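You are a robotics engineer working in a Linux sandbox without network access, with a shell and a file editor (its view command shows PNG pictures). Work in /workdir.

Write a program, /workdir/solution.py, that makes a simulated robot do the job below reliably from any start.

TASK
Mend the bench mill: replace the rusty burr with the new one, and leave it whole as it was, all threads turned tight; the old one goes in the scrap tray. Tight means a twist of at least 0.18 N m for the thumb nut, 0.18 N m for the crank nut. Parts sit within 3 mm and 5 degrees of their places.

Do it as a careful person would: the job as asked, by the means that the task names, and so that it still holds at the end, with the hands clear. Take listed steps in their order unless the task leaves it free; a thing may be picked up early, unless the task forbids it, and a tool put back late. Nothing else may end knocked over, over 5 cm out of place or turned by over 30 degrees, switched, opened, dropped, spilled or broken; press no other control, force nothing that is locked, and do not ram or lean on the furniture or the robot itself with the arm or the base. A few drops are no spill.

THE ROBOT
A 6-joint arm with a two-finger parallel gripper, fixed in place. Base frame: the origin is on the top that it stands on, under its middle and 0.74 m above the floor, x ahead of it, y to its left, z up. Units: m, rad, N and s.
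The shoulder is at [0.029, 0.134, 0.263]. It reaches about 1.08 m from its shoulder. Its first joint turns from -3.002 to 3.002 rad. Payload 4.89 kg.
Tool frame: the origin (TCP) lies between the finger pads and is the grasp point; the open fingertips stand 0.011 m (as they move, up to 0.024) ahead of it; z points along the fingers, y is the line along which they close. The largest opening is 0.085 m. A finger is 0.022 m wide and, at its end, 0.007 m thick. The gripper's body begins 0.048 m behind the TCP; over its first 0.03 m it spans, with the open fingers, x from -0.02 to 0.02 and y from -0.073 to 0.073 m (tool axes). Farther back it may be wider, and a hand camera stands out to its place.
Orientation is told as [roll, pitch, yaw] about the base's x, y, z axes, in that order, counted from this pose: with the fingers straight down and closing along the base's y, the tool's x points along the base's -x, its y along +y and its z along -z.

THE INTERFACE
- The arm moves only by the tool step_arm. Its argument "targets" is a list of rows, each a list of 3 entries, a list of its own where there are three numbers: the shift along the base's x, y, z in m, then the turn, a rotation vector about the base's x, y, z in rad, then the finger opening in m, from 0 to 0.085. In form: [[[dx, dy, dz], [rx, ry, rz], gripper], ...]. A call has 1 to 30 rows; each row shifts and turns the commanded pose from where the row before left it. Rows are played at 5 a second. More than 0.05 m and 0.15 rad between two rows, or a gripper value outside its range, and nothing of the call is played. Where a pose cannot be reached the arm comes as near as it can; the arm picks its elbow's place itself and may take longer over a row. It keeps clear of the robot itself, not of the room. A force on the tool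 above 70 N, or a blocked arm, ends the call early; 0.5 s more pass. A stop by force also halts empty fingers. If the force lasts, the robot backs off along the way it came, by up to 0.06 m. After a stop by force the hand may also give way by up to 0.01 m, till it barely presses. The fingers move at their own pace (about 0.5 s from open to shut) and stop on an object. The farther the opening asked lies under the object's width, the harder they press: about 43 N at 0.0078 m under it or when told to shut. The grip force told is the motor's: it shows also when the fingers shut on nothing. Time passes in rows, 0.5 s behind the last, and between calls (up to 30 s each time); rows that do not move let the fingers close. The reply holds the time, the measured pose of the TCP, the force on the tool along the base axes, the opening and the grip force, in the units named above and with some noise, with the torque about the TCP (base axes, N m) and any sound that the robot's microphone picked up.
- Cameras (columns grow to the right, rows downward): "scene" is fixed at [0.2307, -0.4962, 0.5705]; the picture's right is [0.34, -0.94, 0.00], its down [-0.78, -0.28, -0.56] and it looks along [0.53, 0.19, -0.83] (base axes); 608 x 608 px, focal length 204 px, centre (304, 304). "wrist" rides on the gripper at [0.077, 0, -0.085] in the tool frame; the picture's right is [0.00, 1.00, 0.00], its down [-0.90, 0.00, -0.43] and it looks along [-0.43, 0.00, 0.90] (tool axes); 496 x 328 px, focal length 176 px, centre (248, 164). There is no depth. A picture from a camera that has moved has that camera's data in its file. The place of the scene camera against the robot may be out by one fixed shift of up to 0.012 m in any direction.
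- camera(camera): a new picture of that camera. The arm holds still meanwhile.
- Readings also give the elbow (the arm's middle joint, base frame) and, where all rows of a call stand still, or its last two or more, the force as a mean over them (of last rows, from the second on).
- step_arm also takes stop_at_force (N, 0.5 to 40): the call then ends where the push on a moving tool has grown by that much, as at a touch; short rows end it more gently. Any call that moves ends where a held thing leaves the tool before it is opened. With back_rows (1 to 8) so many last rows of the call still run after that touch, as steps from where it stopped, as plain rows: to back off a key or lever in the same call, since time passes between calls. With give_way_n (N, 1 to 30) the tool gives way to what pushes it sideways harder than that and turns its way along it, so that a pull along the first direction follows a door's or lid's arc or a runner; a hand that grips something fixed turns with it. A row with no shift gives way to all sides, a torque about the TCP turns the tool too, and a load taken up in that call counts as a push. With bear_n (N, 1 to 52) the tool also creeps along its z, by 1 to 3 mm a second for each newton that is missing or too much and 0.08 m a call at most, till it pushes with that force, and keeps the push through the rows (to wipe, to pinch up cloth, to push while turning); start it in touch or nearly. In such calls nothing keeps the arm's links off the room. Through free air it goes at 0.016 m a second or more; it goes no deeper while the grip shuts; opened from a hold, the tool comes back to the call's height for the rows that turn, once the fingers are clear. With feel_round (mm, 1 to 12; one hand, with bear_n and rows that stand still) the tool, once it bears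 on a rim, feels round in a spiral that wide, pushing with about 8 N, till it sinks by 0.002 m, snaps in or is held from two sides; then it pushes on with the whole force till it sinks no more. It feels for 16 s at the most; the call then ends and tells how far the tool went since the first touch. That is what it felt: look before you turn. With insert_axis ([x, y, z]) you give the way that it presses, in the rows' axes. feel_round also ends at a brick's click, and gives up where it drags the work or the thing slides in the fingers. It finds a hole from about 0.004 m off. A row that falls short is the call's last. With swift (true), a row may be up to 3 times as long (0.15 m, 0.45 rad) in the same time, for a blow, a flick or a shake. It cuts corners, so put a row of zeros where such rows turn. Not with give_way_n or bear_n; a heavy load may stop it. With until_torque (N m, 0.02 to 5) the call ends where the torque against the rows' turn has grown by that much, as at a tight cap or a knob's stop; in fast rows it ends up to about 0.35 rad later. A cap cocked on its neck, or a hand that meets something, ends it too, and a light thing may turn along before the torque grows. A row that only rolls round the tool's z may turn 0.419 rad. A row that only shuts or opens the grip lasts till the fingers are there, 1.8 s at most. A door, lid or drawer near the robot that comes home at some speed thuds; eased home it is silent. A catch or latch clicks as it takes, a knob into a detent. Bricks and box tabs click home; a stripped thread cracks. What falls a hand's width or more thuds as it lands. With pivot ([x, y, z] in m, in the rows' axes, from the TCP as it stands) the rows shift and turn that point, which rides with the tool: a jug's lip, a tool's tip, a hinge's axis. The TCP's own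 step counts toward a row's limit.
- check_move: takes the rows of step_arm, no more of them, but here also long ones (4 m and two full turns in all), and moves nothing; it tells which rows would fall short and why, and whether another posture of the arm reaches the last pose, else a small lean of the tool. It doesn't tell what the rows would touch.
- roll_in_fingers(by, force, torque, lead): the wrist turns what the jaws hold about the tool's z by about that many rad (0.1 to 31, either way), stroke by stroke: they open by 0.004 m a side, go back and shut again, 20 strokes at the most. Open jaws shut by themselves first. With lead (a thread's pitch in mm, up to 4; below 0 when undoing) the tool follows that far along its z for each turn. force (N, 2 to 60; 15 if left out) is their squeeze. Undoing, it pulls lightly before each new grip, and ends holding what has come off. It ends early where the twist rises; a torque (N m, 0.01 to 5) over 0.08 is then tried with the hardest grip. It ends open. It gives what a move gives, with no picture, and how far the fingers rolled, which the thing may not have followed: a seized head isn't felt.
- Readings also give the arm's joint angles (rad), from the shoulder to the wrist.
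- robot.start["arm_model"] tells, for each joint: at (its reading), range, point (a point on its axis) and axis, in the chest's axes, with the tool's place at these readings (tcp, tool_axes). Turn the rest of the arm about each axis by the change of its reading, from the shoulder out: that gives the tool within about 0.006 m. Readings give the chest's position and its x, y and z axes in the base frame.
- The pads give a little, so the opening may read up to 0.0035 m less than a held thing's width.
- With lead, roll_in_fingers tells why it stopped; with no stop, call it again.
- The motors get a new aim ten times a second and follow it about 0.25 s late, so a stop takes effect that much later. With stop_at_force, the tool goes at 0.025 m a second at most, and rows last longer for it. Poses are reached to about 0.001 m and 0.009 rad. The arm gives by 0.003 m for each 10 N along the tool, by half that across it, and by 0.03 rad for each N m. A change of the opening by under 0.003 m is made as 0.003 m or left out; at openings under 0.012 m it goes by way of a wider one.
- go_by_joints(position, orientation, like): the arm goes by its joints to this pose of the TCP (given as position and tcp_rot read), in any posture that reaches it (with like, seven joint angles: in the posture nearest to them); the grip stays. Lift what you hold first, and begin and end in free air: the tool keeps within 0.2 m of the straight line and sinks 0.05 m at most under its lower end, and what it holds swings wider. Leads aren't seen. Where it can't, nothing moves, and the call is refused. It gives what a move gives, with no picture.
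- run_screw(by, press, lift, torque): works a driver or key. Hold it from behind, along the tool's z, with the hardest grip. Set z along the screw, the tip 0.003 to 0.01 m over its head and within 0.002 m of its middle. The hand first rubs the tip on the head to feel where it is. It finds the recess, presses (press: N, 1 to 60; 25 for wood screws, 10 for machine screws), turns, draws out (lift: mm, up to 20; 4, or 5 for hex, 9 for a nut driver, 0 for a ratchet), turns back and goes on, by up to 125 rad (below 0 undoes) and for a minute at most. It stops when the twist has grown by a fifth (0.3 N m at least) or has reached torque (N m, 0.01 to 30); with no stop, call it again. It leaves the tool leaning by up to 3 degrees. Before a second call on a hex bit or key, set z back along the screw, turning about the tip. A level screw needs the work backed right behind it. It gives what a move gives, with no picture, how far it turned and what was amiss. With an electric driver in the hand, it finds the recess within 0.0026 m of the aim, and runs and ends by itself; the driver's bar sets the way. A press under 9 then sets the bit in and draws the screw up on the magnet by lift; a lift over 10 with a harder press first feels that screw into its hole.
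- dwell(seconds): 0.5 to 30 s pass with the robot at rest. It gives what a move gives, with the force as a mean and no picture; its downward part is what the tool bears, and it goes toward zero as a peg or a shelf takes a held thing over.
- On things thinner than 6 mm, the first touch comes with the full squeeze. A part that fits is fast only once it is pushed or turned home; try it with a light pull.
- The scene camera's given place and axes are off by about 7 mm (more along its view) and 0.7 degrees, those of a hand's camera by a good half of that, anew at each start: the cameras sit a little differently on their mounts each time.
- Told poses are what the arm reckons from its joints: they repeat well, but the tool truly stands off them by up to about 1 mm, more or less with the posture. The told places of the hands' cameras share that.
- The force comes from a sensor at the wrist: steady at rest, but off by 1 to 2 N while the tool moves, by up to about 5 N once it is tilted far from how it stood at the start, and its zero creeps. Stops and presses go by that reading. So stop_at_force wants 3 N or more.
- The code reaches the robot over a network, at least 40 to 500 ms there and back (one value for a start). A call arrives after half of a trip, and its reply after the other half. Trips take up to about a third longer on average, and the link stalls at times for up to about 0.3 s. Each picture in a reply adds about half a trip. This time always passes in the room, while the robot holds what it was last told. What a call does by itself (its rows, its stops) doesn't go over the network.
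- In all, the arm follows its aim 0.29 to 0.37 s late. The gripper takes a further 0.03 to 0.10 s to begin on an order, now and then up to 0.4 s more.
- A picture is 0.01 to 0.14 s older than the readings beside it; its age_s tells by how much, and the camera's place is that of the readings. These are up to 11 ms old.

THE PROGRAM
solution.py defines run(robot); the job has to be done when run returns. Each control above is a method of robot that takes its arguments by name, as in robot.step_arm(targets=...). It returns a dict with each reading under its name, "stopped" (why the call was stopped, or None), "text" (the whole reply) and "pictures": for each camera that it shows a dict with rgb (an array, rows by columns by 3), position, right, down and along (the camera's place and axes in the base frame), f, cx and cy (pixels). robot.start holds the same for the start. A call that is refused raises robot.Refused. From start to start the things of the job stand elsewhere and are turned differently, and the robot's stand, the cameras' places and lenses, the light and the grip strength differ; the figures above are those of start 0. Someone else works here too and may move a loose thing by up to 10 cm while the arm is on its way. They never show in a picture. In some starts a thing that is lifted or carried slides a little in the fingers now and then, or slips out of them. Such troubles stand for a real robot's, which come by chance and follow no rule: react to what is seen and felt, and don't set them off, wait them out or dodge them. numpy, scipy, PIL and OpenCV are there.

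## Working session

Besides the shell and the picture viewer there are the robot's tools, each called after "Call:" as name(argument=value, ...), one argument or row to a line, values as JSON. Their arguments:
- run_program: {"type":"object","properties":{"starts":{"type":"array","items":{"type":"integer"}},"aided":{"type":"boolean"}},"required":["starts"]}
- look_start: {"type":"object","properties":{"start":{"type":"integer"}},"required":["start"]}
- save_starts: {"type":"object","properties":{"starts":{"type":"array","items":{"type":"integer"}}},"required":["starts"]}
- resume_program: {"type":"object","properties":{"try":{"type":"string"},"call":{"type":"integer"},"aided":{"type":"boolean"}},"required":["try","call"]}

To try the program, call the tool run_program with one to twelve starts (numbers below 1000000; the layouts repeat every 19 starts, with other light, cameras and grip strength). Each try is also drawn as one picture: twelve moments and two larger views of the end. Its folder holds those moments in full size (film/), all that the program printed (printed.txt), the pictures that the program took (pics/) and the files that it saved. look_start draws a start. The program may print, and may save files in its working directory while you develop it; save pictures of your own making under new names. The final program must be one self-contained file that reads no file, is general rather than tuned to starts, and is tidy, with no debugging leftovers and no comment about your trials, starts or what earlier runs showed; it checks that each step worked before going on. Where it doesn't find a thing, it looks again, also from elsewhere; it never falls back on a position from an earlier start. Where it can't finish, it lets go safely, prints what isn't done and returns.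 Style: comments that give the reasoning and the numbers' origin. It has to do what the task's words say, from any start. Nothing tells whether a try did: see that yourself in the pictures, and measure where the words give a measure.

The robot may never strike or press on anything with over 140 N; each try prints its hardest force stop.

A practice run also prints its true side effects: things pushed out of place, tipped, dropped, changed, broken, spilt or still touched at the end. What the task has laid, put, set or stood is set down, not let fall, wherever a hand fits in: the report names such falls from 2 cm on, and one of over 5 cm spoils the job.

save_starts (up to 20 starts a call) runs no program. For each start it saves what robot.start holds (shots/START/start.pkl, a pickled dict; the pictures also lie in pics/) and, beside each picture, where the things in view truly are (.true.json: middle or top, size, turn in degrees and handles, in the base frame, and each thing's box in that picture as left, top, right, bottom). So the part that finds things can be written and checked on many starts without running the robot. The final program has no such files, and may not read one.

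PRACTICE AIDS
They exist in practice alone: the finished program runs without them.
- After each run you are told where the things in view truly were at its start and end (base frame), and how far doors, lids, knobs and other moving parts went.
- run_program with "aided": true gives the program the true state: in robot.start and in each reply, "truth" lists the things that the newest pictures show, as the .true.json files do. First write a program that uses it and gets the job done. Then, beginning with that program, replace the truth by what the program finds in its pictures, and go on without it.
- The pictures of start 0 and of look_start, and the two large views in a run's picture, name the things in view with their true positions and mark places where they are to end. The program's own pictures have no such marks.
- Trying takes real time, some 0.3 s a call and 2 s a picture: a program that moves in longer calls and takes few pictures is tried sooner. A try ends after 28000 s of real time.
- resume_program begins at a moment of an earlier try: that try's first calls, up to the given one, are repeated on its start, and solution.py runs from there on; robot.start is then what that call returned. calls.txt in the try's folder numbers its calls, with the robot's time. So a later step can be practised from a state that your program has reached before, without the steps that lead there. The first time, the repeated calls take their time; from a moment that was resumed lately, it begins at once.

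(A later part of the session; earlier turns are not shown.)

Call:
run_program(
  starts=[409,410,411,412,413,414,415,416,417,418],
  aided=false,
)

```text
start 409: the program ran to its end; ended at 1791 s after 962 calls; force stops 0; side effects: none; picture: runs/045_start409/film.png
truly, at the start (base frame, m): bench mill middle [0.427, -0.364, 0.089], turned -25.0 degrees; grinding cone middle [0.427, -0.364, 0.086], turned -25.0 degrees; burr middle [0.212, -0.544, 0.011], turned -171.0 degrees; copper hopper middle [0.427, -0.364, 0.123], turned -25.0 degrees; mill crank middle [0.445, -0.325, 0.172], turned 65.0 degrees; thumb nut middle [0.362, -0.334, 0.112], turned -25.0 degrees; thumb nut middle [0.493, -0.394, 0.112], turned -25.0 degrees; crank nut middle [0.427, -0.364, 0.174], turned -25.0 degrees; rusty burr middle [0.427, -0.364, 0.087], turned -25.0 degrees; burr scrap top [0.652, -0.38, 0.004], turned 0.0 degrees
truly, at the end (base frame, m): bench mill middle [0.427, -0.363, 0.089], turned -25.0 degrees; grinding cone middle [0.427, -0.363, 0.086], turned -25.0 degrees; burr middle [0.427, -0.363, 0.087], turned 97.0 degrees; copper hopper middle [0.427, -0.363, 0.123], turned -25.0 degrees; mill crank middle [0.444, -0.324, 0.172], turned 66.0 degrees; thumb nut middle [0.362, -0.332, 0.112], turned 28.0 degrees; thumb nut middle [0.492, -0.393, 0.112], turned -17.0 degrees; crank nut middle [0.427, -0.363, 0.174], turned -158.0 degrees; rusty burr middle [0.653, -0.379, 0.015], turned -23.0 degrees; burr scrap top [0.652, -0.38, 0.004], turned 0.0 degrees; leaflet middle [0.499, -0.085, 0.133], turned 8.0 degrees
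Trouble: the thumb nut slipped out of the fingers.
Trouble: the thumb nut slipped out of the fingers.
The mill has its new burr and is whole again; the rusty burr is in the tray.

start 410: the program ran to its end; ended at 1252 s after 524 calls; force stops 0; side effects: none; picture: runs/045_start410/film.png
truly, at the start (base frame, m): bench mill middle [0.468, -0.348, 0.089], turned 13.0 degrees; grinding cone middle [0.468, -0.348, 0.086], turned 13.0 degrees; burr middle [0.268, -0.341, 0.011], turned 102.0 degrees; copper hopper middle [0.468, -0.348, 0.123], turned 13.0 degrees; mill crank middle [0.459, -0.307, 0.173], turned 103.0 degrees; thumb nut middle [0.398, -0.365, 0.112], turned 13.0 degrees; thumb nut middle [0.538, -0.331, 0.112], turned 13.0 degrees; crank nut middle [0.468, -0.348, 0.174], turned 13.0 degrees; rusty burr middle [0.468, -0.348, 0.087], turned 13.0 degrees; burr scrap top [0.702, -0.38, 0.004], turned 0.0 degrees; leaflet middle [0.645, -0.07, 0.133], turned -1.0 degrees
truly, at the end (base frame, m): bench mill middle [0.467, -0.346, 0.089], turned 13.0 degrees; grinding cone middle [0.467, -0.346, 0.086], turned 13.0 degrees; burr middle [0.467, -0.346, 0.087], turned -106.0 degrees; copper hopper middle [0.468, -0.346, 0.123], turned 13.0 degrees; mill crank middle [0.457, -0.305, 0.172], turned 102.0 degrees; thumb nut middle [0.397, -0.362, 0.112], turned -28.0 degrees; thumb nut middle [0.537, -0.33, 0.112], turned -13.0 degrees; crank nut middle [0.467, -0.346, 0.174], turned -139.0 degrees; rusty burr middle [0.703, -0.378, 0.015], turned 17.0 degrees; burr scrap top [0.702, -0.38, 0.004], turned 0.0 degrees; leaflet middle [0.645, -0.07, 0.133], turned -1.0 degrees
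The mill has its new burr and is whole again; the rusty burr is in the tray.

start 411: the program ran to its end; ended at 1226 s after 501 calls; force stops 0; side effects: none; picture: runs/045_start411/film.png
truly, at the start (base frame, m): bench mill middle [0.491, -0.35, 0.089], turned -46.0 degrees; grinding cone middle [0.491, -0.35, 0.086], turned -46.0 degrees; burr middle [0.258, -0.474, 0.011], turned -59.0 degrees; copper hopper middle [0.491, -0.35, 0.123], turned -46.0 degrees; mill crank middle [0.522, -0.32, 0.173], turned 44.0 degrees; thumb nut middle [0.441, -0.298, 0.112], turned -46.0 degrees; thumb nut middle [0.541, -0.402, 0.112], turned -46.0 degrees; crank nut middle [0.491, -0.35, 0.174], turned -46.0 degrees; rusty burr middle [0.491, -0.35, 0.087], turned -46.0 degrees; burr scrap top [0.752, -0.33, 0.004], turned 0.0 degrees; leaflet middle [0.615, -0.059, 0.133], turned 2.0 degrees
truly, at the end (base frame, m): bench mill middle [0.491, -0.349, 0.089], turned -46.0 degrees; burr middle [0.491, -0.349, 0.087], turned -1.0 degrees; copper hopper middle [0.491, -0.349, 0.123], turned -46.0 degrees; mill crank middle [0.521, -0.319, 0.172], turned 44.0 degrees; thumb nut middle [0.441, -0.297, 0.112], turned -178.0 degrees; thumb nut middle [0.541, -0.401, 0.112], turned -7.0 degrees; crank nut middle [0.491, -0.349, 0.174], turned 158.0 degrees; rusty burr middle [0.751, -0.329, 0.015], turned -58.0 degrees; burr scrap top [0.752, -0.33, 0.004], turned 0.0 degrees; leaflet middle [0.615, -0.059, 0.133], turned 2.0 degrees
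The mill has its new burr and is whole again; the rusty burr is in the tray.

start 412: the program ran to its end; ended at 1273 s after 507 calls; force stops 0; side effects: none; picture: runs/045_start412/film.png
truly, at the start (base frame, m): bench mill middle [0.423, -0.287, 0.089], turned -2.0 degrees; burr middle [0.307, -0.491, 0.011], turned -45.0 degrees; copper hopper middle [0.423, -0.287, 0.123], turned -2.0 degrees; mill crank middle [0.424, -0.245, 0.173], turned 88.0 degrees; thumb nut middle [0.351, -0.285, 0.112], turned -2.0 degrees; thumb nut middle [0.495, -0.289, 0.112], turned -2.0 degrees; crank nut middle [0.423, -0.287, 0.174], turned -2.0 degrees; rusty burr middle [0.423, -0.287, 0.087], turned -2.0 degrees; burr scrap top [0.652, -0.33, 0.004], turned 0.0 degrees; leaflet middle [0.635, -0.029, 0.133], turned 11.0 degrees
truly, at the end (base frame, m): bench mill middle [0.422, -0.284, 0.089], turned -3.0 degrees; burr middle [0.422, -0.285, 0.087], turned -43.0 degrees; copper hopper middle [0.422, -0.284, 0.123], turned -3.0 degrees; mill crank middle [0.424, -0.242, 0.172], turned 86.0 degrees; thumb nut middle [0.35, -0.281, 0.112], turned 1.0 degrees; thumb nut middle [0.494, -0.288, 0.112], turned -70.0 degrees; crank nut middle [0.422, -0.284, 0.174], turned -163.0 degrees; rusty burr middle [0.652, -0.327, 0.015], turned 43.0 degrees; burr scrap top [0.652, -0.33, 0.004], turned 0.0 degrees; leaflet middle [0.635, -0.029, 0.133], turned 11.0 degrees
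The mill has its new burr and is whole again; the rusty burr is in the tray.

start 413: the program ran to its end; ended at 1488 s after 538 calls; force stops 0; side effects: none; picture: runs/045_start413/film.png
truly, at the start (base frame, m): bench mill middle [0.505, -0.275, 0.089], turned -4.0 degrees; grinding cone middle [0.505, -0.275, 0.086], turned -4.0 degrees; burr middle [0.418, -0.522, 0.011], turned -90.0 degrees; copper hopper middle [0.505, -0.275, 0.123], turned -4.0 degrees; mill crank middle [0.508, -0.233, 0.173], turned 86.0 degrees; thumb nut middle [0.433, -0.271, 0.112], turned -4.0 degrees; thumb nut middle [0.577, -0.28, 0.112], turned -4.0 degrees; crank nut middle [0.505, -0.275, 0.174], turned -4.0 degrees; burr scrap top [0.752, -0.33, 0.004], turned 0.0 degrees; leaflet middle [0.654, -0.013, 0.133], turned -12.0 degrees
truly, at the end (base frame, m): bench mill middle [0.505, -0.275, 0.089], turned -4.0 degrees; burr middle [0.505, -0.275, 0.087], turned -89.0 degrees; copper hopper middle [0.505, -0.274, 0.123], turned -3.0 degrees; mill crank middle [0.506, -0.233, 0.172], turned 87.0 degrees; thumb nut middle [0.433, -0.27, 0.112], turned -49.0 degrees; thumb nut middle [0.577, -0.279, 0.112], turned -35.0 degrees; crank nut middle [0.505, -0.275, 0.174], turned -154.0 degrees; rusty burr middle [0.751, -0.33, 0.015], turned 27.0 degrees; burr scrap top [0.752, -0.33, 0.004], turned 0.0 degrees; leaflet middle [0.654, -0.013, 0.133], turned -12.0 degrees
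The mill has its new burr and is whole again; the rusty burr is in the tray.

start 414: the program ran to its end; ended at 1626 s after 659 calls; force stops 0; side effects: none; picture: runs/045_start414/film.png
truly, at the start (base frame, m): bench mill middle [0.321, -0.345, 0.089], turned 22.0 degrees; grinding cone middle [0.321, -0.345, 0.086], turned 22.0 degrees; burr middle [0.102, -0.339, 0.011], turned 72.0 degrees; copper hopper middle [0.321, -0.345, 0.123], turned 22.0 degrees; mill crank middle [0.305, -0.306, 0.173], turned 112.0 degrees; thumb nut middle [0.255, -0.373, 0.112], turned 22.0 degrees; thumb nut middle [0.388, -0.318, 0.112], turned 22.0 degrees; crank nut middle [0.321, -0.345, 0.174], turned 22.0 degrees; rusty burr middle [0.321, -0.345, 0.087], turned 22.0 degrees; burr scrap top [0.602, -0.33, 0.004], turned 0.0 degrees; white grounds cup middle [0.487, -0.545, 0.019], turned -14.0 degrees
truly, at the end (base frame, m): bench mill middle [0.32, -0.343, 0.089], turned 22.0 degrees; burr middle [0.32, -0.343, 0.087], turned -15.0 degrees; copper hopper middle [0.32, -0.343, 0.123], turned 23.0 degrees; mill crank middle [0.304, -0.304, 0.172], turned 111.0 degrees; thumb nut middle [0.253, -0.37, 0.112], turned 120.0 degrees; thumb nut middle [0.387, -0.316, 0.112], turned -3.0 degrees; crank nut middle [0.32, -0.343, 0.174], turned -167.0 degrees; rusty burr middle [0.6, -0.324, 0.015], turned 61.0 degrees; burr scrap top [0.602, -0.33, 0.004], turned 0.0 degrees; leaflet middle [0.497, -0.052, 0.133], turned -7.0 degrees
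Trouble: the new burr is not where the fingers shut.
Trouble: the thumb nut slipped out of the fingers.
The mill has its new burr and is whole again; the rusty burr is in the tray.

start 415: the program ran to its end; ended at 1272 s after 508 calls; force stops 0; side effects: none; picture: runs/045_start415/film.png
truly, at the start (base frame, m): bench mill middle [0.462, -0.275, 0.089], turned -13.0 degrees; burr middle [0.26, -0.313, 0.011], turned -108.0 degrees; copper hopper middle [0.462, -0.275, 0.123], turned -13.0 degrees; mill crank middle [0.472, -0.233, 0.173], turned 77.0 degrees; thumb nut middle [0.392, -0.258, 0.112], turned -13.0 degrees; thumb nut middle [0.532, -0.292, 0.112], turned -13.0 degrees; crank nut middle [0.462, -0.275, 0.174], turned -13.0 degrees; rusty burr middle [0.462, -0.275, 0.087], turned -13.0 degrees; burr scrap top [0.752, -0.33, 0.004], turned 0.0 degrees
truly, at the end (base frame, m): bench mill middle [0.461, -0.273, 0.089], turned -14.0 degrees; burr middle [0.461, -0.273, 0.087], turned -109.0 degrees; copper hopper middle [0.46, -0.273, 0.123], turned -14.0 degrees; mill crank middle [0.473, -0.233, 0.172], turned 72.0 degrees; thumb nut middle [0.391, -0.256, 0.112], turned -119.0 degrees; thumb nut middle [0.531, -0.291, 0.112], turned -94.0 degrees; crank nut middle [0.461, -0.273, 0.174], turned -148.0 degrees; rusty burr middle [0.752, -0.329, 0.015], turned -20.0 degrees; burr scrap top [0.752, -0.33, 0.004], turned 0.0 degrees; leaflet middle [0.756, 0.023, 0.133], turned 1.0 degrees
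The mill has its new burr and is whole again; the rusty burr is in the tray.

start 416: the program ran to its end; ended at 2983 s after 1209 calls; force stops 0; side effects: none; picture: runs/045_start416/film.png
truly, at the start (base frame, m): bench mill middle [0.41, -0.4, 0.089], turned -33.0 degrees; burr middle [0.205, -0.38, 0.011], turned 43.0 degrees; copper hopper middle [0.41, -0.4, 0.123], turned -33.0 degrees; mill crank middle [0.433, -0.365, 0.173], turned 57.0 degrees; thumb nut middle [0.35, -0.361, 0.112], turned -33.0 degrees; thumb nut middle [0.471, -0.439, 0.112], turned -33.0 degrees; crank nut middle [0.41, -0.4, 0.174], turned -33.0 degrees; rusty burr middle [0.41, -0.4, 0.087], turned -33.0 degrees; burr scrap top [0.652, -0.38, 0.004], turned 0.0 degrees; leaflet middle [0.52, -0.094, 0.133], turned 20.0 degrees
truly, at the end (base frame, m): 
Trouble: the hopper slipped out of the fingers.
Trouble: the rusty burr slipped out of the fingers.
Trouble: the rusty burr lies nowhere loose, so it has dropped onto its post.
Trouble: the hopper is not between the fingers as it should be.
Trouble: the hopper slipped out of the fingers.
Trouble: the hopper lies nowhere loose, so it has dropped onto its post.
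Trouble: the hopper is not where the fingers shut.
Trouble: the hopper lies nowhere loose, so it has dropped onto its post.
Trouble: the hopper is not where the fingers shut.
Trouble: the hopper lies nowhere loose, so it has dropped onto its post.
Trouble: the hopper is not where the fingers shut.
Trouble: the hopper lies nowhere loose, so it has dropped onto its post.
Trouble: the hopper is not where the fingers shut.
Trouble: the hopper lies nowhere loose, so it has dropped onto its post.
Trouble: the hopper is not where the fingers shut.
Trouble: the hopper lies nowhere loose, so it has dropped onto its post.
Trouble: the hopper is not where the fingers shut.
Trouble: the hopper lies nowhere loose, so it has dropped onto its post.
Trouble: the hopper is not where the fingers shut.
Trouble: the hopper lies nowhere loose, so it has dropped onto its post.
Trouble: the hopper is not where the fingers shut.
Trouble: the hopper lies nowhere loose, so it has dropped onto its post.
Trouble: the hopper is not where the fingers shut.
Trouble: the hopper lies nowhere loose, so it has dropped onto its post.
Trouble: the hopper is not where the fingers shut.
Trouble: the hopper lies nowhere loose, so it has dropped onto its post.
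Trouble: the hopper is not where the fingers shut.
The job is not done: eight tries at a step failed. crank nut: table, not mill, crank: table, not mill, thumb nut: table, not mill, thumb nut: table, not mill, hopper: lost, not mill

start 417: the program ran to its end; ended at 1919 s after 741 calls; force stops 0; side effects: none; picture: runs/045_start417/film.png
truly, at the start (base frame, m): bench mill middle [0.532, -0.411, 0.089], turned 16.0 degrees; grinding cone middle [0.532, -0.411, 0.086], turned 16.0 degrees; burr middle [0.261, -0.354, 0.011], turned 57.0 degrees; copper hopper middle [0.532, -0.411, 0.123], turned 16.0 degrees; mill crank middle [0.52, -0.37, 0.173], turned 106.0 degrees; thumb nut middle [0.463, -0.431, 0.112], turned 16.0 degrees; thumb nut middle [0.601, -0.392, 0.112], turned 16.0 degrees; crank nut middle [0.532, -0.411, 0.174], turned 16.0 degrees; rusty burr middle [0.532, -0.411, 0.087], turned 16.0 degrees; burr scrap top [0.752, -0.38, 0.004], turned 0.0 degrees; leaflet middle [0.784, -0.129, 0.133], turned 18.0 degrees
truly, at the end (base frame, m): bench mill middle [0.531, -0.409, 0.089], turned 16.0 degrees; grinding cone middle [0.531, -0.409, 0.086], turned 16.0 degrees; burr middle [0.531, -0.409, 0.087], turned -38.0 degrees; copper hopper middle [0.531, -0.409, 0.123], turned 16.0 degrees; mill crank middle [0.517, -0.37, 0.172], turned 109.0 degrees; thumb nut middle [0.462, -0.429, 0.112], turned -173.0 degrees; thumb nut middle [0.6, -0.39, 0.112], turned 8.0 degrees; crank nut middle [0.531, -0.409, 0.174], turned 171.0 degrees; rusty burr middle [0.753, -0.378, 0.015], turned 7.0 degrees; burr scrap top [0.752, -0.38, 0.004], turned 0.0 degrees; leaflet middle [0.784, -0.129, 0.133], turned 18.0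 degrees
Trouble: the thumb nut slipped out of the fingers.
Trouble: the thumb nut slipped out of the fingers.
Trouble: the thumb nut slipped out of the fingers.
The mill has its new burr and is whole again; the rusty burr is in the tray.

start 418: the program ran to its end; ended at 1387 s after 562 calls; force stops 0; side effects: none; picture: runs/045_start418/film.png
truly, at the start (base frame, m): bench mill middle [0.435, -0.452, 0.089], turned -5.0 degrees; burr middle [0.264, -0.538, 0.011], turned 171.0 degrees; copper hopper middle [0.435, -0.452, 0.123], turned -5.0 degrees; mill crank middle [0.438, -0.41, 0.173], turned 85.0 degrees; thumb nut middle [0.363, -0.446, 0.112], turned -5.0 degrees; thumb nut middle [0.507, -0.458, 0.112], turned -5.0 degrees; crank nut middle [0.435, -0.452, 0.174], turned -5.0 degrees; rusty burr middle [0.435, -0.452, 0.087], turned -5.0 degrees; burr scrap top [0.652, -0.38, 0.004], turned 0.0 degrees
truly, at the end (base frame, m): bench mill middle [0.434, -0.45, 0.089], turned -5.0 degrees; burr middle [0.434, -0.45, 0.087], turned 80.0 degrees; copper hopper middle [0.435, -0.45, 0.123], turned -5.0 degrees; mill crank middle [0.438, -0.408, 0.172], turned 84.0 degrees; thumb nut middle [0.363, -0.444, 0.112], turned -179.0 degrees; thumb nut middle [0.506, -0.456, 0.112], turned 29.0 degrees; crank nut middle [0.434, -0.45, 0.174], turned 160.0 degrees; rusty burr middle [0.649, -0.378, 0.015], turned -45.0 degrees; burr scrap top [0.652, -0.38, 0.004], turned 0.0 degrees; leaflet middle [0.478, -0.067, 0.133], turned -4.0 degrees
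Trouble: the thumb nut slipped out of the fingers.
Trouble: the rusty burr slipped out of the fingers.
Trouble: the rusty burr lies nowhere loose, so it has dropped onto its post.
The mill has its new burr and is whole again; the rusty burr is in the tray.
```

```bash
cd /workdir; md5sum solution.py; ls runs/045_start416 | head; ls runs/045_start416/pics | wc -l; cat runs/045_start416/printed.txt; wc -l runs/045_start416/calls.txt; ls sol dev
```

```text
871df7c74181357a598a7ae9f2c9ea3f  solution.py
calls.txt
film
film.png
pics
printed.txt
solution.py
700
Trouble: the hopper slipped out of the fingers.
Trouble: the rusty burr slipped out of the fingers.
Trouble: the rusty burr lies nowhere loose, so it has dropped onto its post.
Trouble: the hopper is not between the fingers as it should be.
Trouble: the hopper slipped out of the fingers.
Trouble: the hopper lies nowhere loose, so it has dropped onto its post.
Trouble: the hopper is not where the fingers shut.
Trouble: the hopper lies nowhere loose, so it has dropped onto its post.
Trouble: the hopper is not where the fingers shut.
Trouble: the hopper lies nowhere loose, so it has dropped onto its post.
Trouble: the hopper is not where the fingers shut.
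Trouble: the hopper lies nowhere loose, so it has dropped onto its post.
Trouble: the hopper is not where the fingers shut.
Trouble: the hopper lies nowhere loose, so it has dropped onto its post.
Trouble: the hopper is not where the fingers shut.
Trouble: the hopper lies nowhere loose, so it has dropped onto its post.
Trouble: the hopper is not where the fingers shut.
Trouble: the hopper lies nowhere loose, so it has dropped onto its post.
Trouble: the hopper is not where the fingers shut.
Trouble: the hopper lies nowhere loose, so it has dropped onto its post.
Trouble: the hopper is not where the fingers shut.
Trouble: the hopper lies nowhere loose, so it has dropped onto its post.
Trouble: the hopper is not where the fingers shut.
Trouble: the hopper lies nowhere loose, so it has dropped onto its post.
Trouble: the hopper is not where the fingers shut.
Trouble: the hopper lies nowhere loose, so it has dropped onto its post.
Trouble: the hopper is not where the fingers shut.
The job is not done: eight tries at a step failed. crank nut: table, not mill, crank: table, not mill, thumb nut: table, not mill, thumb nut: table, not mill, hopper: lost, not mill
1209 runs/045_start416/calls.txt
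dev:
base.py
build.sh
burr.py
data.py
e1.py
e10.py
e11.py
e12.py
e13.py
e14.py
e2.py
e3.py
e4.py
e5.py
e6.py
e7.py
e8.py
e9.py
ed.py
ev.sh
exp.py
inject.py
lib.py
maps.py
mkslip.sh
mont.py
ops.py
pm.py
re303.py
sl.py
slip.py
sum.sh
trace.py
tv.sh
vz.py

sol:
10_head.py
20_vision.py
25_models.py
30_arm.py
40_job.py
```

View /workdir/runs/045_start416/film.png

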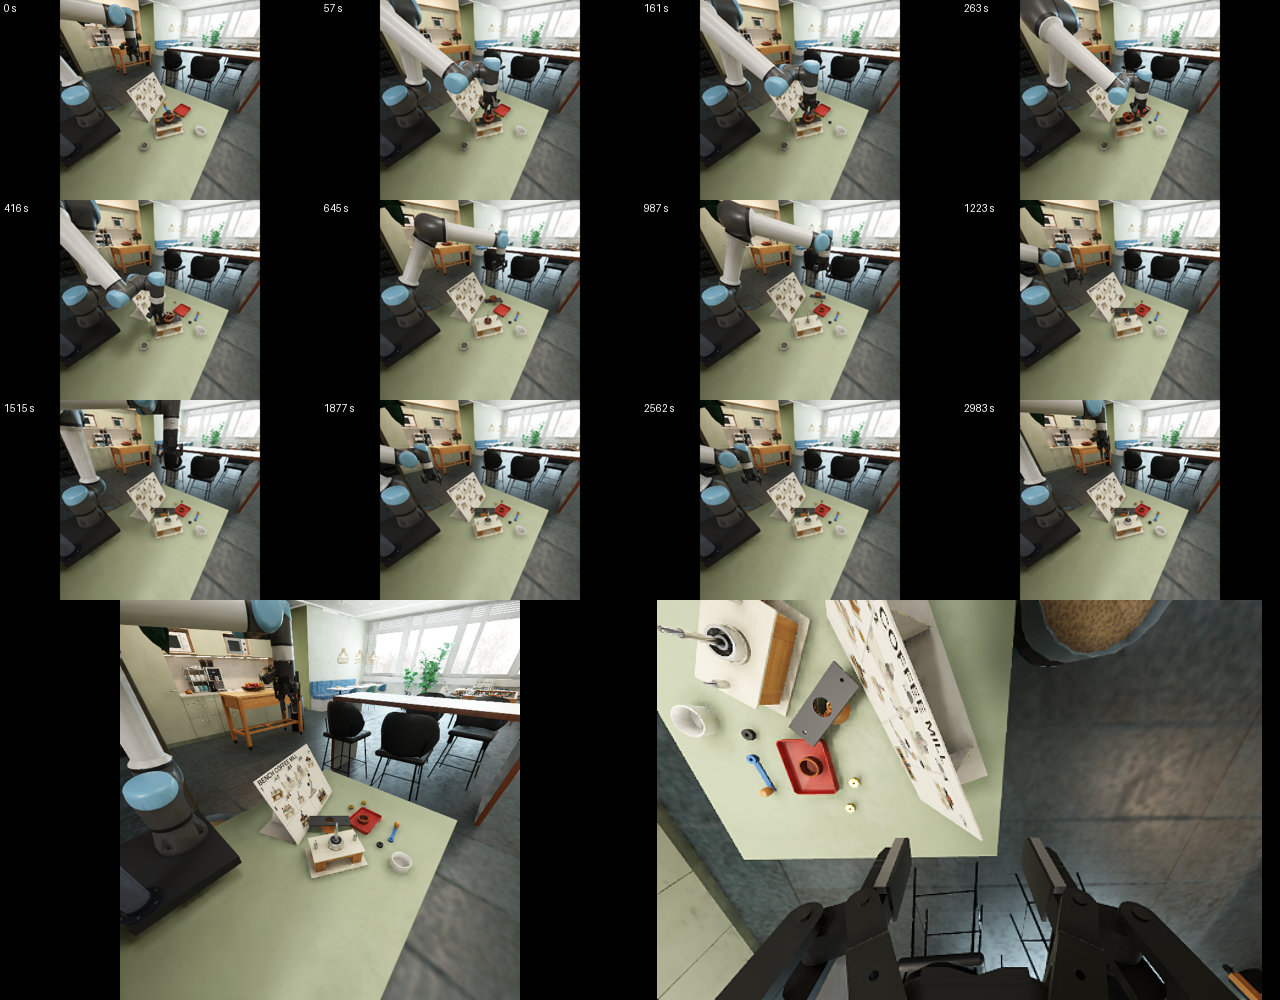

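```bash
cd /workdir; wc -l sol/*; cat sol/10_head.py; cat sol/40_job.py | head -420
```

```text
   52 sol/10_head.py
  240 sol/20_vision.py
  207 sol/25_models.py
  137 sol/30_arm.py
  915 sol/40_job.py
 1551 total
"""Mend the bench mill: take it apart, swap the burr, and build it up again.

Lengths are in m, angles in rad, forces in N. A pose on the table is (x, y, yaw).
The mill's own axes are u along its length and v along the crank.
"""
from functools import cache

import cv2
import numpy as np
from scipy import ndimage
from scipy.spatial.transform import Rotation

UP = np.array([0.0, 0.0, 1.0])
STILL = np.zeros(3)


class Trouble(Exception):
    """A step did not work out."""


def heading(angle):
    return np.array([np.cos(angle), np.sin(angle)])


def wrap(angle, period=2 * np.pi):
    return (angle + period / 2) % period - period / 2


def placed(points, pose):
    """Points of a thing's own frame, with the thing at this pose."""
    points = np.array(points, float)
    c, s = heading(pose[2])
    points[..., :2] = points[..., :2] @ [[c, s], [-s, c]] + pose[:2]
    return points


def ramp(value, low, high):
    return np.clip((value - low) / (high - low), 0, 1).astype(np.float32)


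def circle(radius, z, u=0.0, v=0.0, count=16):
    angle = np.arange(count) * 2 * np.pi / count
    return np.column_stack([u + radius * np.cos(angle), v + radius * np.sin(angle), np.full(count, z)])


def span(low, high, step=0.008):
    return np.linspace(low, high, int(np.ceil(abs(high - low) / step)) + 1)


def lattice(xs, ys, zs):
    return np.stack(np.meshgrid(xs, ys, zs, indexing="ij"), -1).reshape(-1, 3).astype(float)


# ---------------------------------------------------------------- the job

SURVEY = 0.45           # from this height a picture takes in a whole table
HOVER = 0.25            # the fingertips clear the crank's knob (0.191) by 35 mm
REACH = 0.78            # so far out from its first joint the arm still gets up to SURVEY
NEAR = 0.28             # nearer in than this, the hand meets the arm's own shoulder
LEAN = 0.63             # the spindle stands 80 mm over the burr, so only a leaning palm gets past it
PITCH = 0.00125         # of all three threads
PADS = 15000            # N/m: how far the pads and the wrist give beyond what the TCP's reading shows
TIGHT = 0.3             # N m: 0.18 is asked; the rest covers the wrist sensor's error and the pads' creep


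def relative(pose, frame):
    """A pose as seen from another."""
    return np.append(placed(pose[:2] - frame[:2], (0, 0, -frame[2])), wrap(pose[2] - frame[2]))


def gap(a, b):
    """How far a point 70 mm out on a thing moves between two poses, at the most."""
    return np.linalg.norm(a[:2] - b[:2]) + 0.07 * abs(wrap(a[2] - b[2]))


class Job:
    def __init__(self, robot):
        self.arm = Arm(robot)
        # The fingertips reach 24 mm past the TCP; `above` keeps them 2 to 3 mm over a part's foot.
        # A nut can rest on its head's and neck's edges, on its head's side, or upside down.
        nut = dict(width=0.025, above=0.0265, tilts=(50, 90, 180), handle=(0, 0, 0.011))
        self.crank_nut = Part("crank nut", CRANK_NUT, nut_marks("dark"), (0, 0, 0.166), stroke=1.5 * np.pi,
                              start=0.1733, **nut)
        self.crank = Part("crank", CRANK, CRANK_MARKS, (0, 0, 0.154), 0.023, 0.0265, (0, KNOB, 0.023),
                          facing=-np.pi / 2, tilts=(86, -86))
        # Beside the hopper's bowl the fingers have room for a quarter turn.
        self.thumb_nuts = [Part("thumb nut", THUMB_NUT, nut_marks("brass"), (u, 0, 0.104), stroke=np.pi / 2,
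                                start=0.1103, **nut) for u in (STUD, -STUD)]
        # On its side the hopper rests on its rim and its plate's long edge.
        self.hopper = Part("hopper", HOPPER, HOPPER_MARKS, (0, 0, 0.098), 0.076, 0.049, (0, 0, 0.036),
                           facing=0.0, tilts=(74, -74), hinge=np.pi / 2)
        burr = dict(seat=(0, 0, 0.076), width=0.05, above=0.032, handle=(0, 0, 0.011), lean=LEAN, tilts=(90, 180))
        self.old_burr = Part("rusty burr", BURR, RUST_MARKS, **burr)
        self.new_burr = Part("new burr", BURR, BURR_MARKS, **burr)
        self.new_burr.where = "lost"
        self.stack = [self.crank_nut, self.crank, *self.thumb_nuts, self.hopper]
        self.parts = self.stack + [self.old_burr, self.new_burr]
        self.mill = self.bench = self.tray = self.burr_yaw = None
        self.crowded = False    # whether something tall stands within the shoulder's sweep
        self.attempt = 0        # how often the present step has failed
        self.blocked = []       # places and tool yaws at which the hand met something on its way down
        self.swept = self.arm.swing(self.arm.position)      # the farthest that the first joint has turned right

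    # ------------------------------------------------------------ what stands where

    def held(self):
        return next((part for part in self.parts if part.where == "hand"), None)

    def mill_solids(self, measured=()):
        """The mill as it stands now. Its body's edges are measured, and those of the parts named."""
        solids = POSTS + BODY
        for part in self.parts:
            if part.where == "mill":
                solids = [solid.moved(part.seat, measured=part in measured) for solid in part.solids] + solids
        return sorted(solids, key=lambda solid: -solid.top)

    def mill_marks(self):
        marks = list(DECK_MARKS)
        for part in (self.hopper, self.crank):
            if part.where == "mill":
                marks += [(colour, points + part.seat) for colour, points in part.marks]
        return marks if len(marks) > 1 else marks + BARE_MARKS

    def heights(self, margin, mill=True, but=None):
        things = [(part.solids, part.pose) for part in self.parts if part.where == "table" and part is not but]
        return self.bench.heights(things + [(self.mill_solids(), self.mill)] * mill, margin)

    def floor_at(self, place):
        """The height of what a thing at this place would lie on; the mill's narrow foot does not count."""
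        tops = [solid.top for solid in self.mill_solids() if solid is not BODY[1] and solid.covers(relative(place, self.mill))]
        return max(tops, default=TRAY.top * TRAY.covers(relative(place, self.tray)))

    def hemmed_in(self, place):
        """Whether the robot itself, or something high within the hand's half-width, stands by a place."""
        return np.linalg.norm(place[:2] - self.arm.pivot) < NEAR or self.heights(0.075)[self.bench.cells(place)] > 0.05

    def headroom(self, heights, position, yaw, lean, opening):
        """How far the hand could sink from this pose before it meets something."""
        points = from_tool(np.vstack(hand_shape(opening)), position, attitude(yaw, lean))
        return np.min(points[:, 2] - heights[self.bench.cells(points)])

    def overswing(self, place, yaw=0.0, lean=0.0):
        """How much farther the first joint turns for this pose than the thumb nuts need anyway.

        The shoulder sticks out to the arm's left and sweeps the table behind it as the arm turns right.
        Reaching out past the mill tips the upper arm forward, which counts like 1 rad of turn for each m.
        """
        arm = self.arm
        needed = min(arm.swing(placed(nut.seat, self.mill)) for nut in self.thumb_nuts)
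        beyond = np.linalg.norm(place[..., :2] - arm.pivot, axis=-1) - np.linalg.norm(self.mill[:2] - arm.pivot)
        return self.crowded * np.maximum(needed - arm.swing(place, yaw, lean) + np.maximum(beyond, 0), 0)

    # ------------------------------------------------------------ getting about

    def lose(self, part, how):
        part.slipped = part.where == "hand"
        part.where, part.pose = "lost", np.append(self.arm.position[:2], self.arm.yaw - part.turn)
        part.stand()
        raise Trouble(f"the {part.name} {how}")

    def balk(self, why):
        self.blocked.append((self.arm.aim[:2], self.arm.yaw))
        raise Trouble(why)

    def check_hold(self):
        part = self.held()
        if part and self.arm.width < part.least - 0.001:
            self.lose(part, "slipped out of the fingers")

    def go(self, *stations):
        # Where the shoulder sweeps new ground it goes slowly, so that a brush does not become a knock.
        swing = self.arm.swing(*stations[-1])
        stopped = self.arm.move(*stations, pace=0.012 if swing < self.swept - 0.01 else 0.045)
        self.swept = min(self.swept, swing)
        self.check_hold()
        if stopped or np.linalg.norm(self.arm.position - stations[-1][0]) > 0.005:
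            self.arm.resync()
            raise Trouble("the arm did not get to where it was sent")

    def go_height(self, z):
        self.go((np.append(self.arm.aim[:2], z), self.arm.yaw, self.arm.lean))

    def feel_to(self, z, force=4, pace=0.003, over=None):
        """Go up or down until something pushes back. True if it did."""
        arm = self.arm
        end = np.append((arm.aim if over is None else over)[:2], z)
        touched = arm.move((end, arm.yaw, arm.lean), pace=pace, stop_at_force=force)
        self.check_hold()
        return touched

    def clear_level(self, start, end):
        """The TCP's height that passes 15 mm over everything between two (x, y, yaw, lean)."""
        if not self.bench:
            return 0.0
        heights, part, level = self.heights(0.02), self.held(), 0.0
        for x, y, yaw, lean in np.linspace(start, end, 30):
            level = max(level, -self.headroom(heights, np.array([x, y, 0]), yaw, lean, WIDE))
            for solid in part.solids if part else ():
                under = heights[self.bench.cells(placed(solid.corners, (x, y, yaw - part.turn)))]
                level = max(level, under.max() + part.above)
        return level + 0.015

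    def travel(self, place, z, yaw, lean=0.0):
        """Up, across and down."""
        arm = self.arm
        level = max(self.clear_level((*arm.aim[:2], arm.yaw, arm.lean), (*place[:2], yaw, lean)),
                    min(max(z, arm.aim[2]), CRUISE))
        stations = [arm.drawn_in(np.append(arm.aim[:2], max(arm.aim[2], level)), arm.yaw, arm.lean),
                    arm.drawn_in(np.append(place[:2], max(z, level)), yaw, lean), (np.append(place[:2], z), yaw, lean)]
        wary = z < level - 0.005 and self.bench and self.bench.overhung(place)
        # The arm lags its aim, so a station is repeated to keep it from cutting that corner.
        self.go(*[station for station in stations[:2 if wary else 3] for _ in range(2)])
        if wary and self.feel_to(z, 5, over=place):
            self.balk("the hand met something on its way down")

    def look_at(self, place, z, side=0.0):
        """A picture of a place, taken from its left as the arm sees it, or from so much farther round."""
        bearing = np.arctan2(*(place[:2] - self.arm.pivot)[::-1]) + np.pi / 2 + side
        out = place[:2] + 0.3 * z * heading(bearing) - self.arm.pivot
        stand = self.arm.pivot + out * min(1, REACH / np.linalg.norm(out))
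        if not self.held():
            self.arm.grip = WIDE
        self.travel(stand, z, self.arm.wound(bearing + np.pi, stand))
        return self.arm.look()

    def lookouts(self, place):
        """Pictures of a place from ever more sides, each with how far round it to search."""
        for z, side, reach in ((0.3, 0, 0.16), (0.3, -1.3, 0.16), (SURVEY, 0, 0.5), (SURVEY, -1.3, 0.5), (SURVEY, 1.3, 0.5)):
            try:
                yield self.look_at(place, z, side), reach
            except Trouble:
                self.check_hold()

    # ------------------------------------------------------------ looking

    def spot_mill(self, view, near, reach):
        for score, pose in search(view, self.mill_marks(), near, reach, np.radians(np.arange(0, 360, 5)), 0.004):
            if self.mill is not None and self.crank.where != "mill":        # then both ends look alike
                pose[2] = self.mill[2] + wrap(pose[2] - self.mill[2], np.pi)
            pose, agreement = fit([view], self.mill_solids([self.hopper]), pose)
            if score > 0.55 and agreement > 0.5:
                return pose
        return None

    def survey(self):
        """Find the mill, calibrate the hand camera on it, and map the table round it."""
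        arm, views = self.arm, []
        arm.grip = WIDE
        for bearing in (0.0, -0.7, 0.7, -1.4, 1.4):
            stand = arm.pivot + 0.52 * heading(bearing)
            self.travel(stand, SURVEY, bearing)
            views.append(arm.look())
            self.mill = self.spot_mill(views[-1], stand, 0.55)
            if self.mill is not None:
                break
        else:
            raise Trouble("the mill is nowhere to be seen")
        # A look back from 45 degrees farther round shows what slopes away behind tall things.
        stand = placed(self.mill[:2] - arm.pivot, (*arm.pivot, np.pi / 4))
        self.travel(stand, SURVEY, arm.wound(np.arctan2(*(self.mill[:2] - stand)[::-1]), stand))
        views.append(arm.look())
        first = arm.wound(self.mill[2], self.mill, np.pi / 2) - 0.75 * np.pi
        self.travel(self.mill, SURVEY, first)
        close = [arm.look()]
        pose = self.spot_mill(close[0], self.mill, 0.15)
        if pose is None:
            raise Trouble("the mill is not where it seemed to be")
        self.travel(pose, HOVER, first)
        for quarter in range(4):
            if quarter:
                arm.play(arm.roll(np.pi / 2, WIDE) + [(STILL, STILL, WIDE)])
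            close.append(arm.look())
        self.travel(pose, SURVEY, arm.yaw)      # this shows what the fingers hid in the first high view
        close.append(arm.look())
        arm.mount[:] = 0
        # An error of the camera's seat can put two opposite views 20 px apart.
        self.mill, agreement = fit(close, self.mill_solids([self.hopper]), pose, np.geomspace(20, 1.2, 13), True)
        if agreement < 0.7:
            raise Trouble("the pictures of the mill do not agree")
        bench = Bench(views, close, self.mill[:2])
        views += close
        bench.forget(BODY[1], self.mill)
        bench.bare &= ~bench.footprint(disc(NEAR, 0.0, 0.0), (*arm.pivot, 0.0))
        self.tray = search_all(views, TRAY_MARKS, self.mill, TRAY_YAWS)[1]
        # The white cup's wall mirrors the green top; only its mouth stands out.
        score, pose = search_all(views, CUP_MARKS, self.mill, [0])
        if score > 0.85:
            bench.fixed = bench.heights([([CUP], pose)], 0.0)
        self.bench = bench
        self.crowded = bench.fixed[bench.cells(lattice([0.24, 0.29], span(-0.2, 0.1), [0])[:, :2] + arm.pivot)].max() > 0.1
        # A true burr is a ring in the same place from every side.
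        self.new_burr.pose = self.mill.copy()
        rings = [found for view in views for found in search(view, BURR_MARKS, self.mill, 0.6, [0], 0.002, 1)]
        rings = [(score, pose) for score, pose in rings if score > 0.75]
        if rings:
            self.new_burr.pose = max(rings, key=lambda ring: sum(s for s, p in rings if gap(p, ring[1]) < 0.015))[1]
            self.new_burr.where = "table"
            bench.forget(BURR[1], self.new_burr.pose)

    def sightings(self, part, view, near, reach, level):
        """Scores and poses where a picture has the colours of a part at that level, and nothing else is known to be."""
        half = 90 if part is self.hopper else 180       # its ends look alike, so it keeps the nearer yaw
        yaws = part.pose[2] + np.radians(np.arange(-half, half, 5)) if part.long else [0]
        others = [other for other in self.parts if other.where == "table" and other is not part]
        marks = [(colour, points + level * UP) for colour, points in part.marks]
        return [(score, pose) for score, pose in search(view, marks, near, reach, yaws, 0.002, 10)
                if score > 0.65 and self.bench.is_open(pose) and self.floor_at(pose) < level + 0.005
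                and all(np.linalg.norm(pose[:2] - other.pose[:2]) > 0.015 for other in others)]

    def spot(self, part, view):
        """The pose of a part that stands upright on the table near where it was last seen, or None."""
        for pose in [part.pose] + [pose for _, pose in self.sightings(part, view, part.pose, 0.15, 0.0)[:3]]:
            pose, agreement = best_fit([view], part.solids, around(pose, 0.003), (4, 3, 2, 1.5))
            if agreement > 0.72:
                return pose
        return None

    def circle_over(self, place, z):
        """Pictures of a place from three sides; none if the hand cannot get there."""
        arm, views = self.arm, []
        yaws = arm.swing(place) + np.radians([-120, 0, 120])
        z = max(z, self.clear_level((*place[:2], yaws[0], 0), (*place[:2], yaws[-1], 0)))
        try:
            for yaw in yaws if arm.reaches(np.append(place[:2], z), yaws[1], 0.0) else ():
                self.travel(place, z, yaw)
                views.append(arm.look())
        except Trouble:     # other places are still worth a look
            return []
        return views

    def examine(self, part, place):
        """An (agreement, tilt, prop, pose) for each way that a stray may lie at a place."""
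        floor, readings = self.floor_at(place), []
        views = self.circle_over(place, floor + part.length + 0.055)       # the fingers clear it even on its end

        def colours(tilt, level, reach=0.04, count=1):
            part.lie(tilt)
            return [pose for view in views for _, pose in self.sightings(part, view, place, reach, level)[:count]]

        for tilt in part.tilts:
            # The mill's brown drawer can pass for the crank's knob, so the crank's other end is tried too.
            found = colours(tilt, floor, 0.04 + KNOB, 2) if part is self.crank else colours(tilt, floor)
            if found and not part.long:
                # A blob's errors cancel over the three sides, but it does not tell which way a nut points.
                found = [np.mean(found, 0) + turn * UP for turn in np.radians(np.arange(0, 360 if part.on_side else 1, 30))]
            if found:
                guesses = np.vstack([around(pose, 0.002) for pose in found])
                pose, agreement = best_fit(views, raised(part.solids, floor), guesses, (5, 3, 2, 1.5))
                if abs(self.floor_at(pose) - floor) < 0.005:
                    readings.append((agreement, tilt, 0.0, pose))
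        # Leaning on something, it fits no model; but at its true height its colours lie in one place from all sides.
        # A long part may lie across the mill; a nut's colours could be taken for the mill's own.
        for level in np.arange(floor, 0.15 if part.long else 0.04, 0.008):
            found = colours(0.0, level)
            spread = np.ptp(found, axis=0)[:2].max() if len(found) == 3 else np.inf
            if spread < 0.025:      # this ranks as a poor fit; of like heights, the lower gives the safer grip
                pose = np.append(np.mean(found, 0)[:2], np.median(found, 0)[2])
                readings.append((0.6 - spread - 0.1 * (level - floor), 0.0, max(level - self.floor_at(pose), 0), pose))
        part.stand()
        return readings

    def candidates(self, part):
        """Places where a stray may lie, each once: on the table, aslant, or on the deck, hopper plate or bowl."""
        tried = []
        for view, reach in self.lookouts(part.pose.copy()):
            found = []
            for tilt in part.tilts:
                part.lie(tilt)
                seen = self.sightings(part, view, part.pose, reach, 0.0)
                for level in (0.04, 0.076, 0.104, 0.14):
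                    # One picture does not tell the height; of like sightings the lower is the likelier.
                    seen += [(score - 0.2 * level, pose) for score, pose in self.sightings(part, view, self.mill, 0.2, level)
                             if part.long or self.floor_at(pose) > level - 0.005]
                doubt = 0.3 * (part.on_side and not part.long)      # a mere blob says less than a shape
                found += [(score - doubt, pose) for score, pose in seen]
            part.stand()
            count = len(tried)
            for _, place in sorted(found, key=lambda sighting: -sighting[0]):
                if len(tried) < count + 3 and all(np.linalg.norm(place[:2] - old[:2]) > 0.02 for old in tried):
                    tried.append(place)
                    yield place

    def find(self, part):
        """Set a stray part's pose and tilt. False if no way of lying fits well, as when it leans on something."""
        readings, sure = [], []
        part.stand()
        for count, place in enumerate(self.candidates(part), 1):
            readings += self.examine(part, place)
            # Upright is the one reading that lets the job go on, so it needs the most proof.
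            sure = [reading for reading in readings if reading[0] > (0.62 if reading[1] else 0.75)]
            if sure and count >= self.attempt:      # the more tries have failed, the more places are compared
                break
        agreement, tilt, prop, pose = max(sure or readings, key=lambda reading: reading[0], default=(0, 0, 0, None))
        # By the time that a slip stops the hand, it has gone on by up to 60 mm.
        over_post = part.mill is not None and np.linalg.norm(part.pose[:2] - placed(part.seat, self.mill)[:2]) < 0.06
        if sure or agreement > 0.55 and not (over_post and part.slipped):
            part.pose = pose
            part.lie(tilt, prop)
            return bool(sure)
        if over_post:
            part.where = "mill"
            raise Trouble(f"the {part.name} lies nowhere loose, so it has dropped onto its post")
        raise Trouble(f"the {part.name} is nowhere to be seen")

    def find_mill(self):
        for view, reach in self.lookouts(self.mill.copy()):
            pose = self.spot_mill(view, self.mill, reach)
            if pose is not None:
                self.mill = pose
                return
        raise Trouble("the mill is nowhere to be seen")

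    def find_tray(self):
        for view, reach in self.lookouts(self.tray.copy()):
            score, pose = search(view, TRAY_MARKS, self.tray, reach, TRAY_YAWS, 0.004, 1)[0]
            if score > 0.75:
                self.tray = pose
                return view
        raise Trouble("the scrap tray is nowhere to be seen")

    def scrap_in_tray(self):
        """The rusty ring covers an eighth of the tray's floor or more, however it lies."""
        view = self.find_tray()
        rust = view.maps["copper"] * (1 - view.maps["red"])
        return np.mean(view.sample(rust, view.project(placed(TRAY_FLOOR, self.tray))[None]) > 0.5) > 0.05

    def see_between_fingers(self, part, guess, foot):
        """A part's pose as the gripping hand sees it."""
        pose, agreement = best_fit([self.arm.look()], raised(part.solids, foot), around(guess, 0.003), (7, 5, 3, 2, 1.5))
        if agreement < 0.45 or np.linalg.norm(pose[:2] - guess[:2]) > 0.007:
            raise Trouble(f"the {part.name} is not between the fingers as it should be")
        if not part.long:
            pose[2] = guess[2]
        return pose

    # ------------------------------------------------------------ choosing grips and places

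    def grip_point(self, part, place, yaw, foot=0.0):
        return np.append(place[:2] + part.aside * np.sin(part.lean) * heading(yaw), foot + part.above)

    def clearance(self, part, heights, place, yaw, foot=0.0):
        """The open hand's headroom at a part there."""
        return self.headroom(heights, self.grip_point(part, place, yaw, foot), yaw, part.lean, part.open)

    def cramped(self, part, heights, place, yaw):
        """Whether this is a nut that leaves the fingers no room to turn and grip it crosswise."""
        turns = (np.pi / 4, np.pi / 2) if part.stroke and not (part.tilt or part.lean) else ()
        return any(self.clearance(part, heights, place, yaw + turn) < -0.008 for turn in turns)

    def choose_grip(self, part, pose, foot=0.0, mill=True):
        """The tool's yaw for a grip: clear of other things, and with the least swing of the shoulder.

        A stray may be taken from any side, by an upright or a leaning hand; the part keeps that lean.
        The map errs on the high side, so as a last resort the hand may go by feel into what it shows as filled.
        """
        arm, options = self.arm, []
        if part.long and not part.stray:
            yaws = [arm.wound(pose[2] + part.facing + half, pose) for half in (0, np.pi)]
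        else:       # the last joint turns 175 degrees each way, and a nut's crosswise grip takes 90 of them
            yaws = arm.swing(pose) + np.radians(np.arange(-160, 61 if part.stroke and not part.stray else 161, 10))
        across = pose[2] + part.hinge * part.on_side        # the firm grip on what lies on its side, and on the hopper
        maps = {margin: self.heights(margin, mill, but=part) for margin in (0.03, 0.02, 0.01, 0.005, 0.0)}
        blocked = np.array([yaw for place, yaw in self.blocked if np.linalg.norm(place - pose[:2]) < 0.03])
        for lean in (0.0, LEAN / 2, -LEAN / 2, LEAN) if part.stray else (part.lean,):
            part.lean = lean
            for yaw in yaws:
                point = self.grip_point(part, pose, yaw, foot)
                if lean and not self.arm_clear(maps[0.0], point, yaw, lean):
                    continue
                cost = (self.overswing(pose, yaw, lean) + 0.02 * abs(yaw - arm.yaw) + 0.2 * abs(lean)
                        + 0.5 * (part.on_side or part is self.hopper) * abs(np.sin(yaw - across))
                        + np.sum(np.cos(yaw - blocked) ** 2))
```

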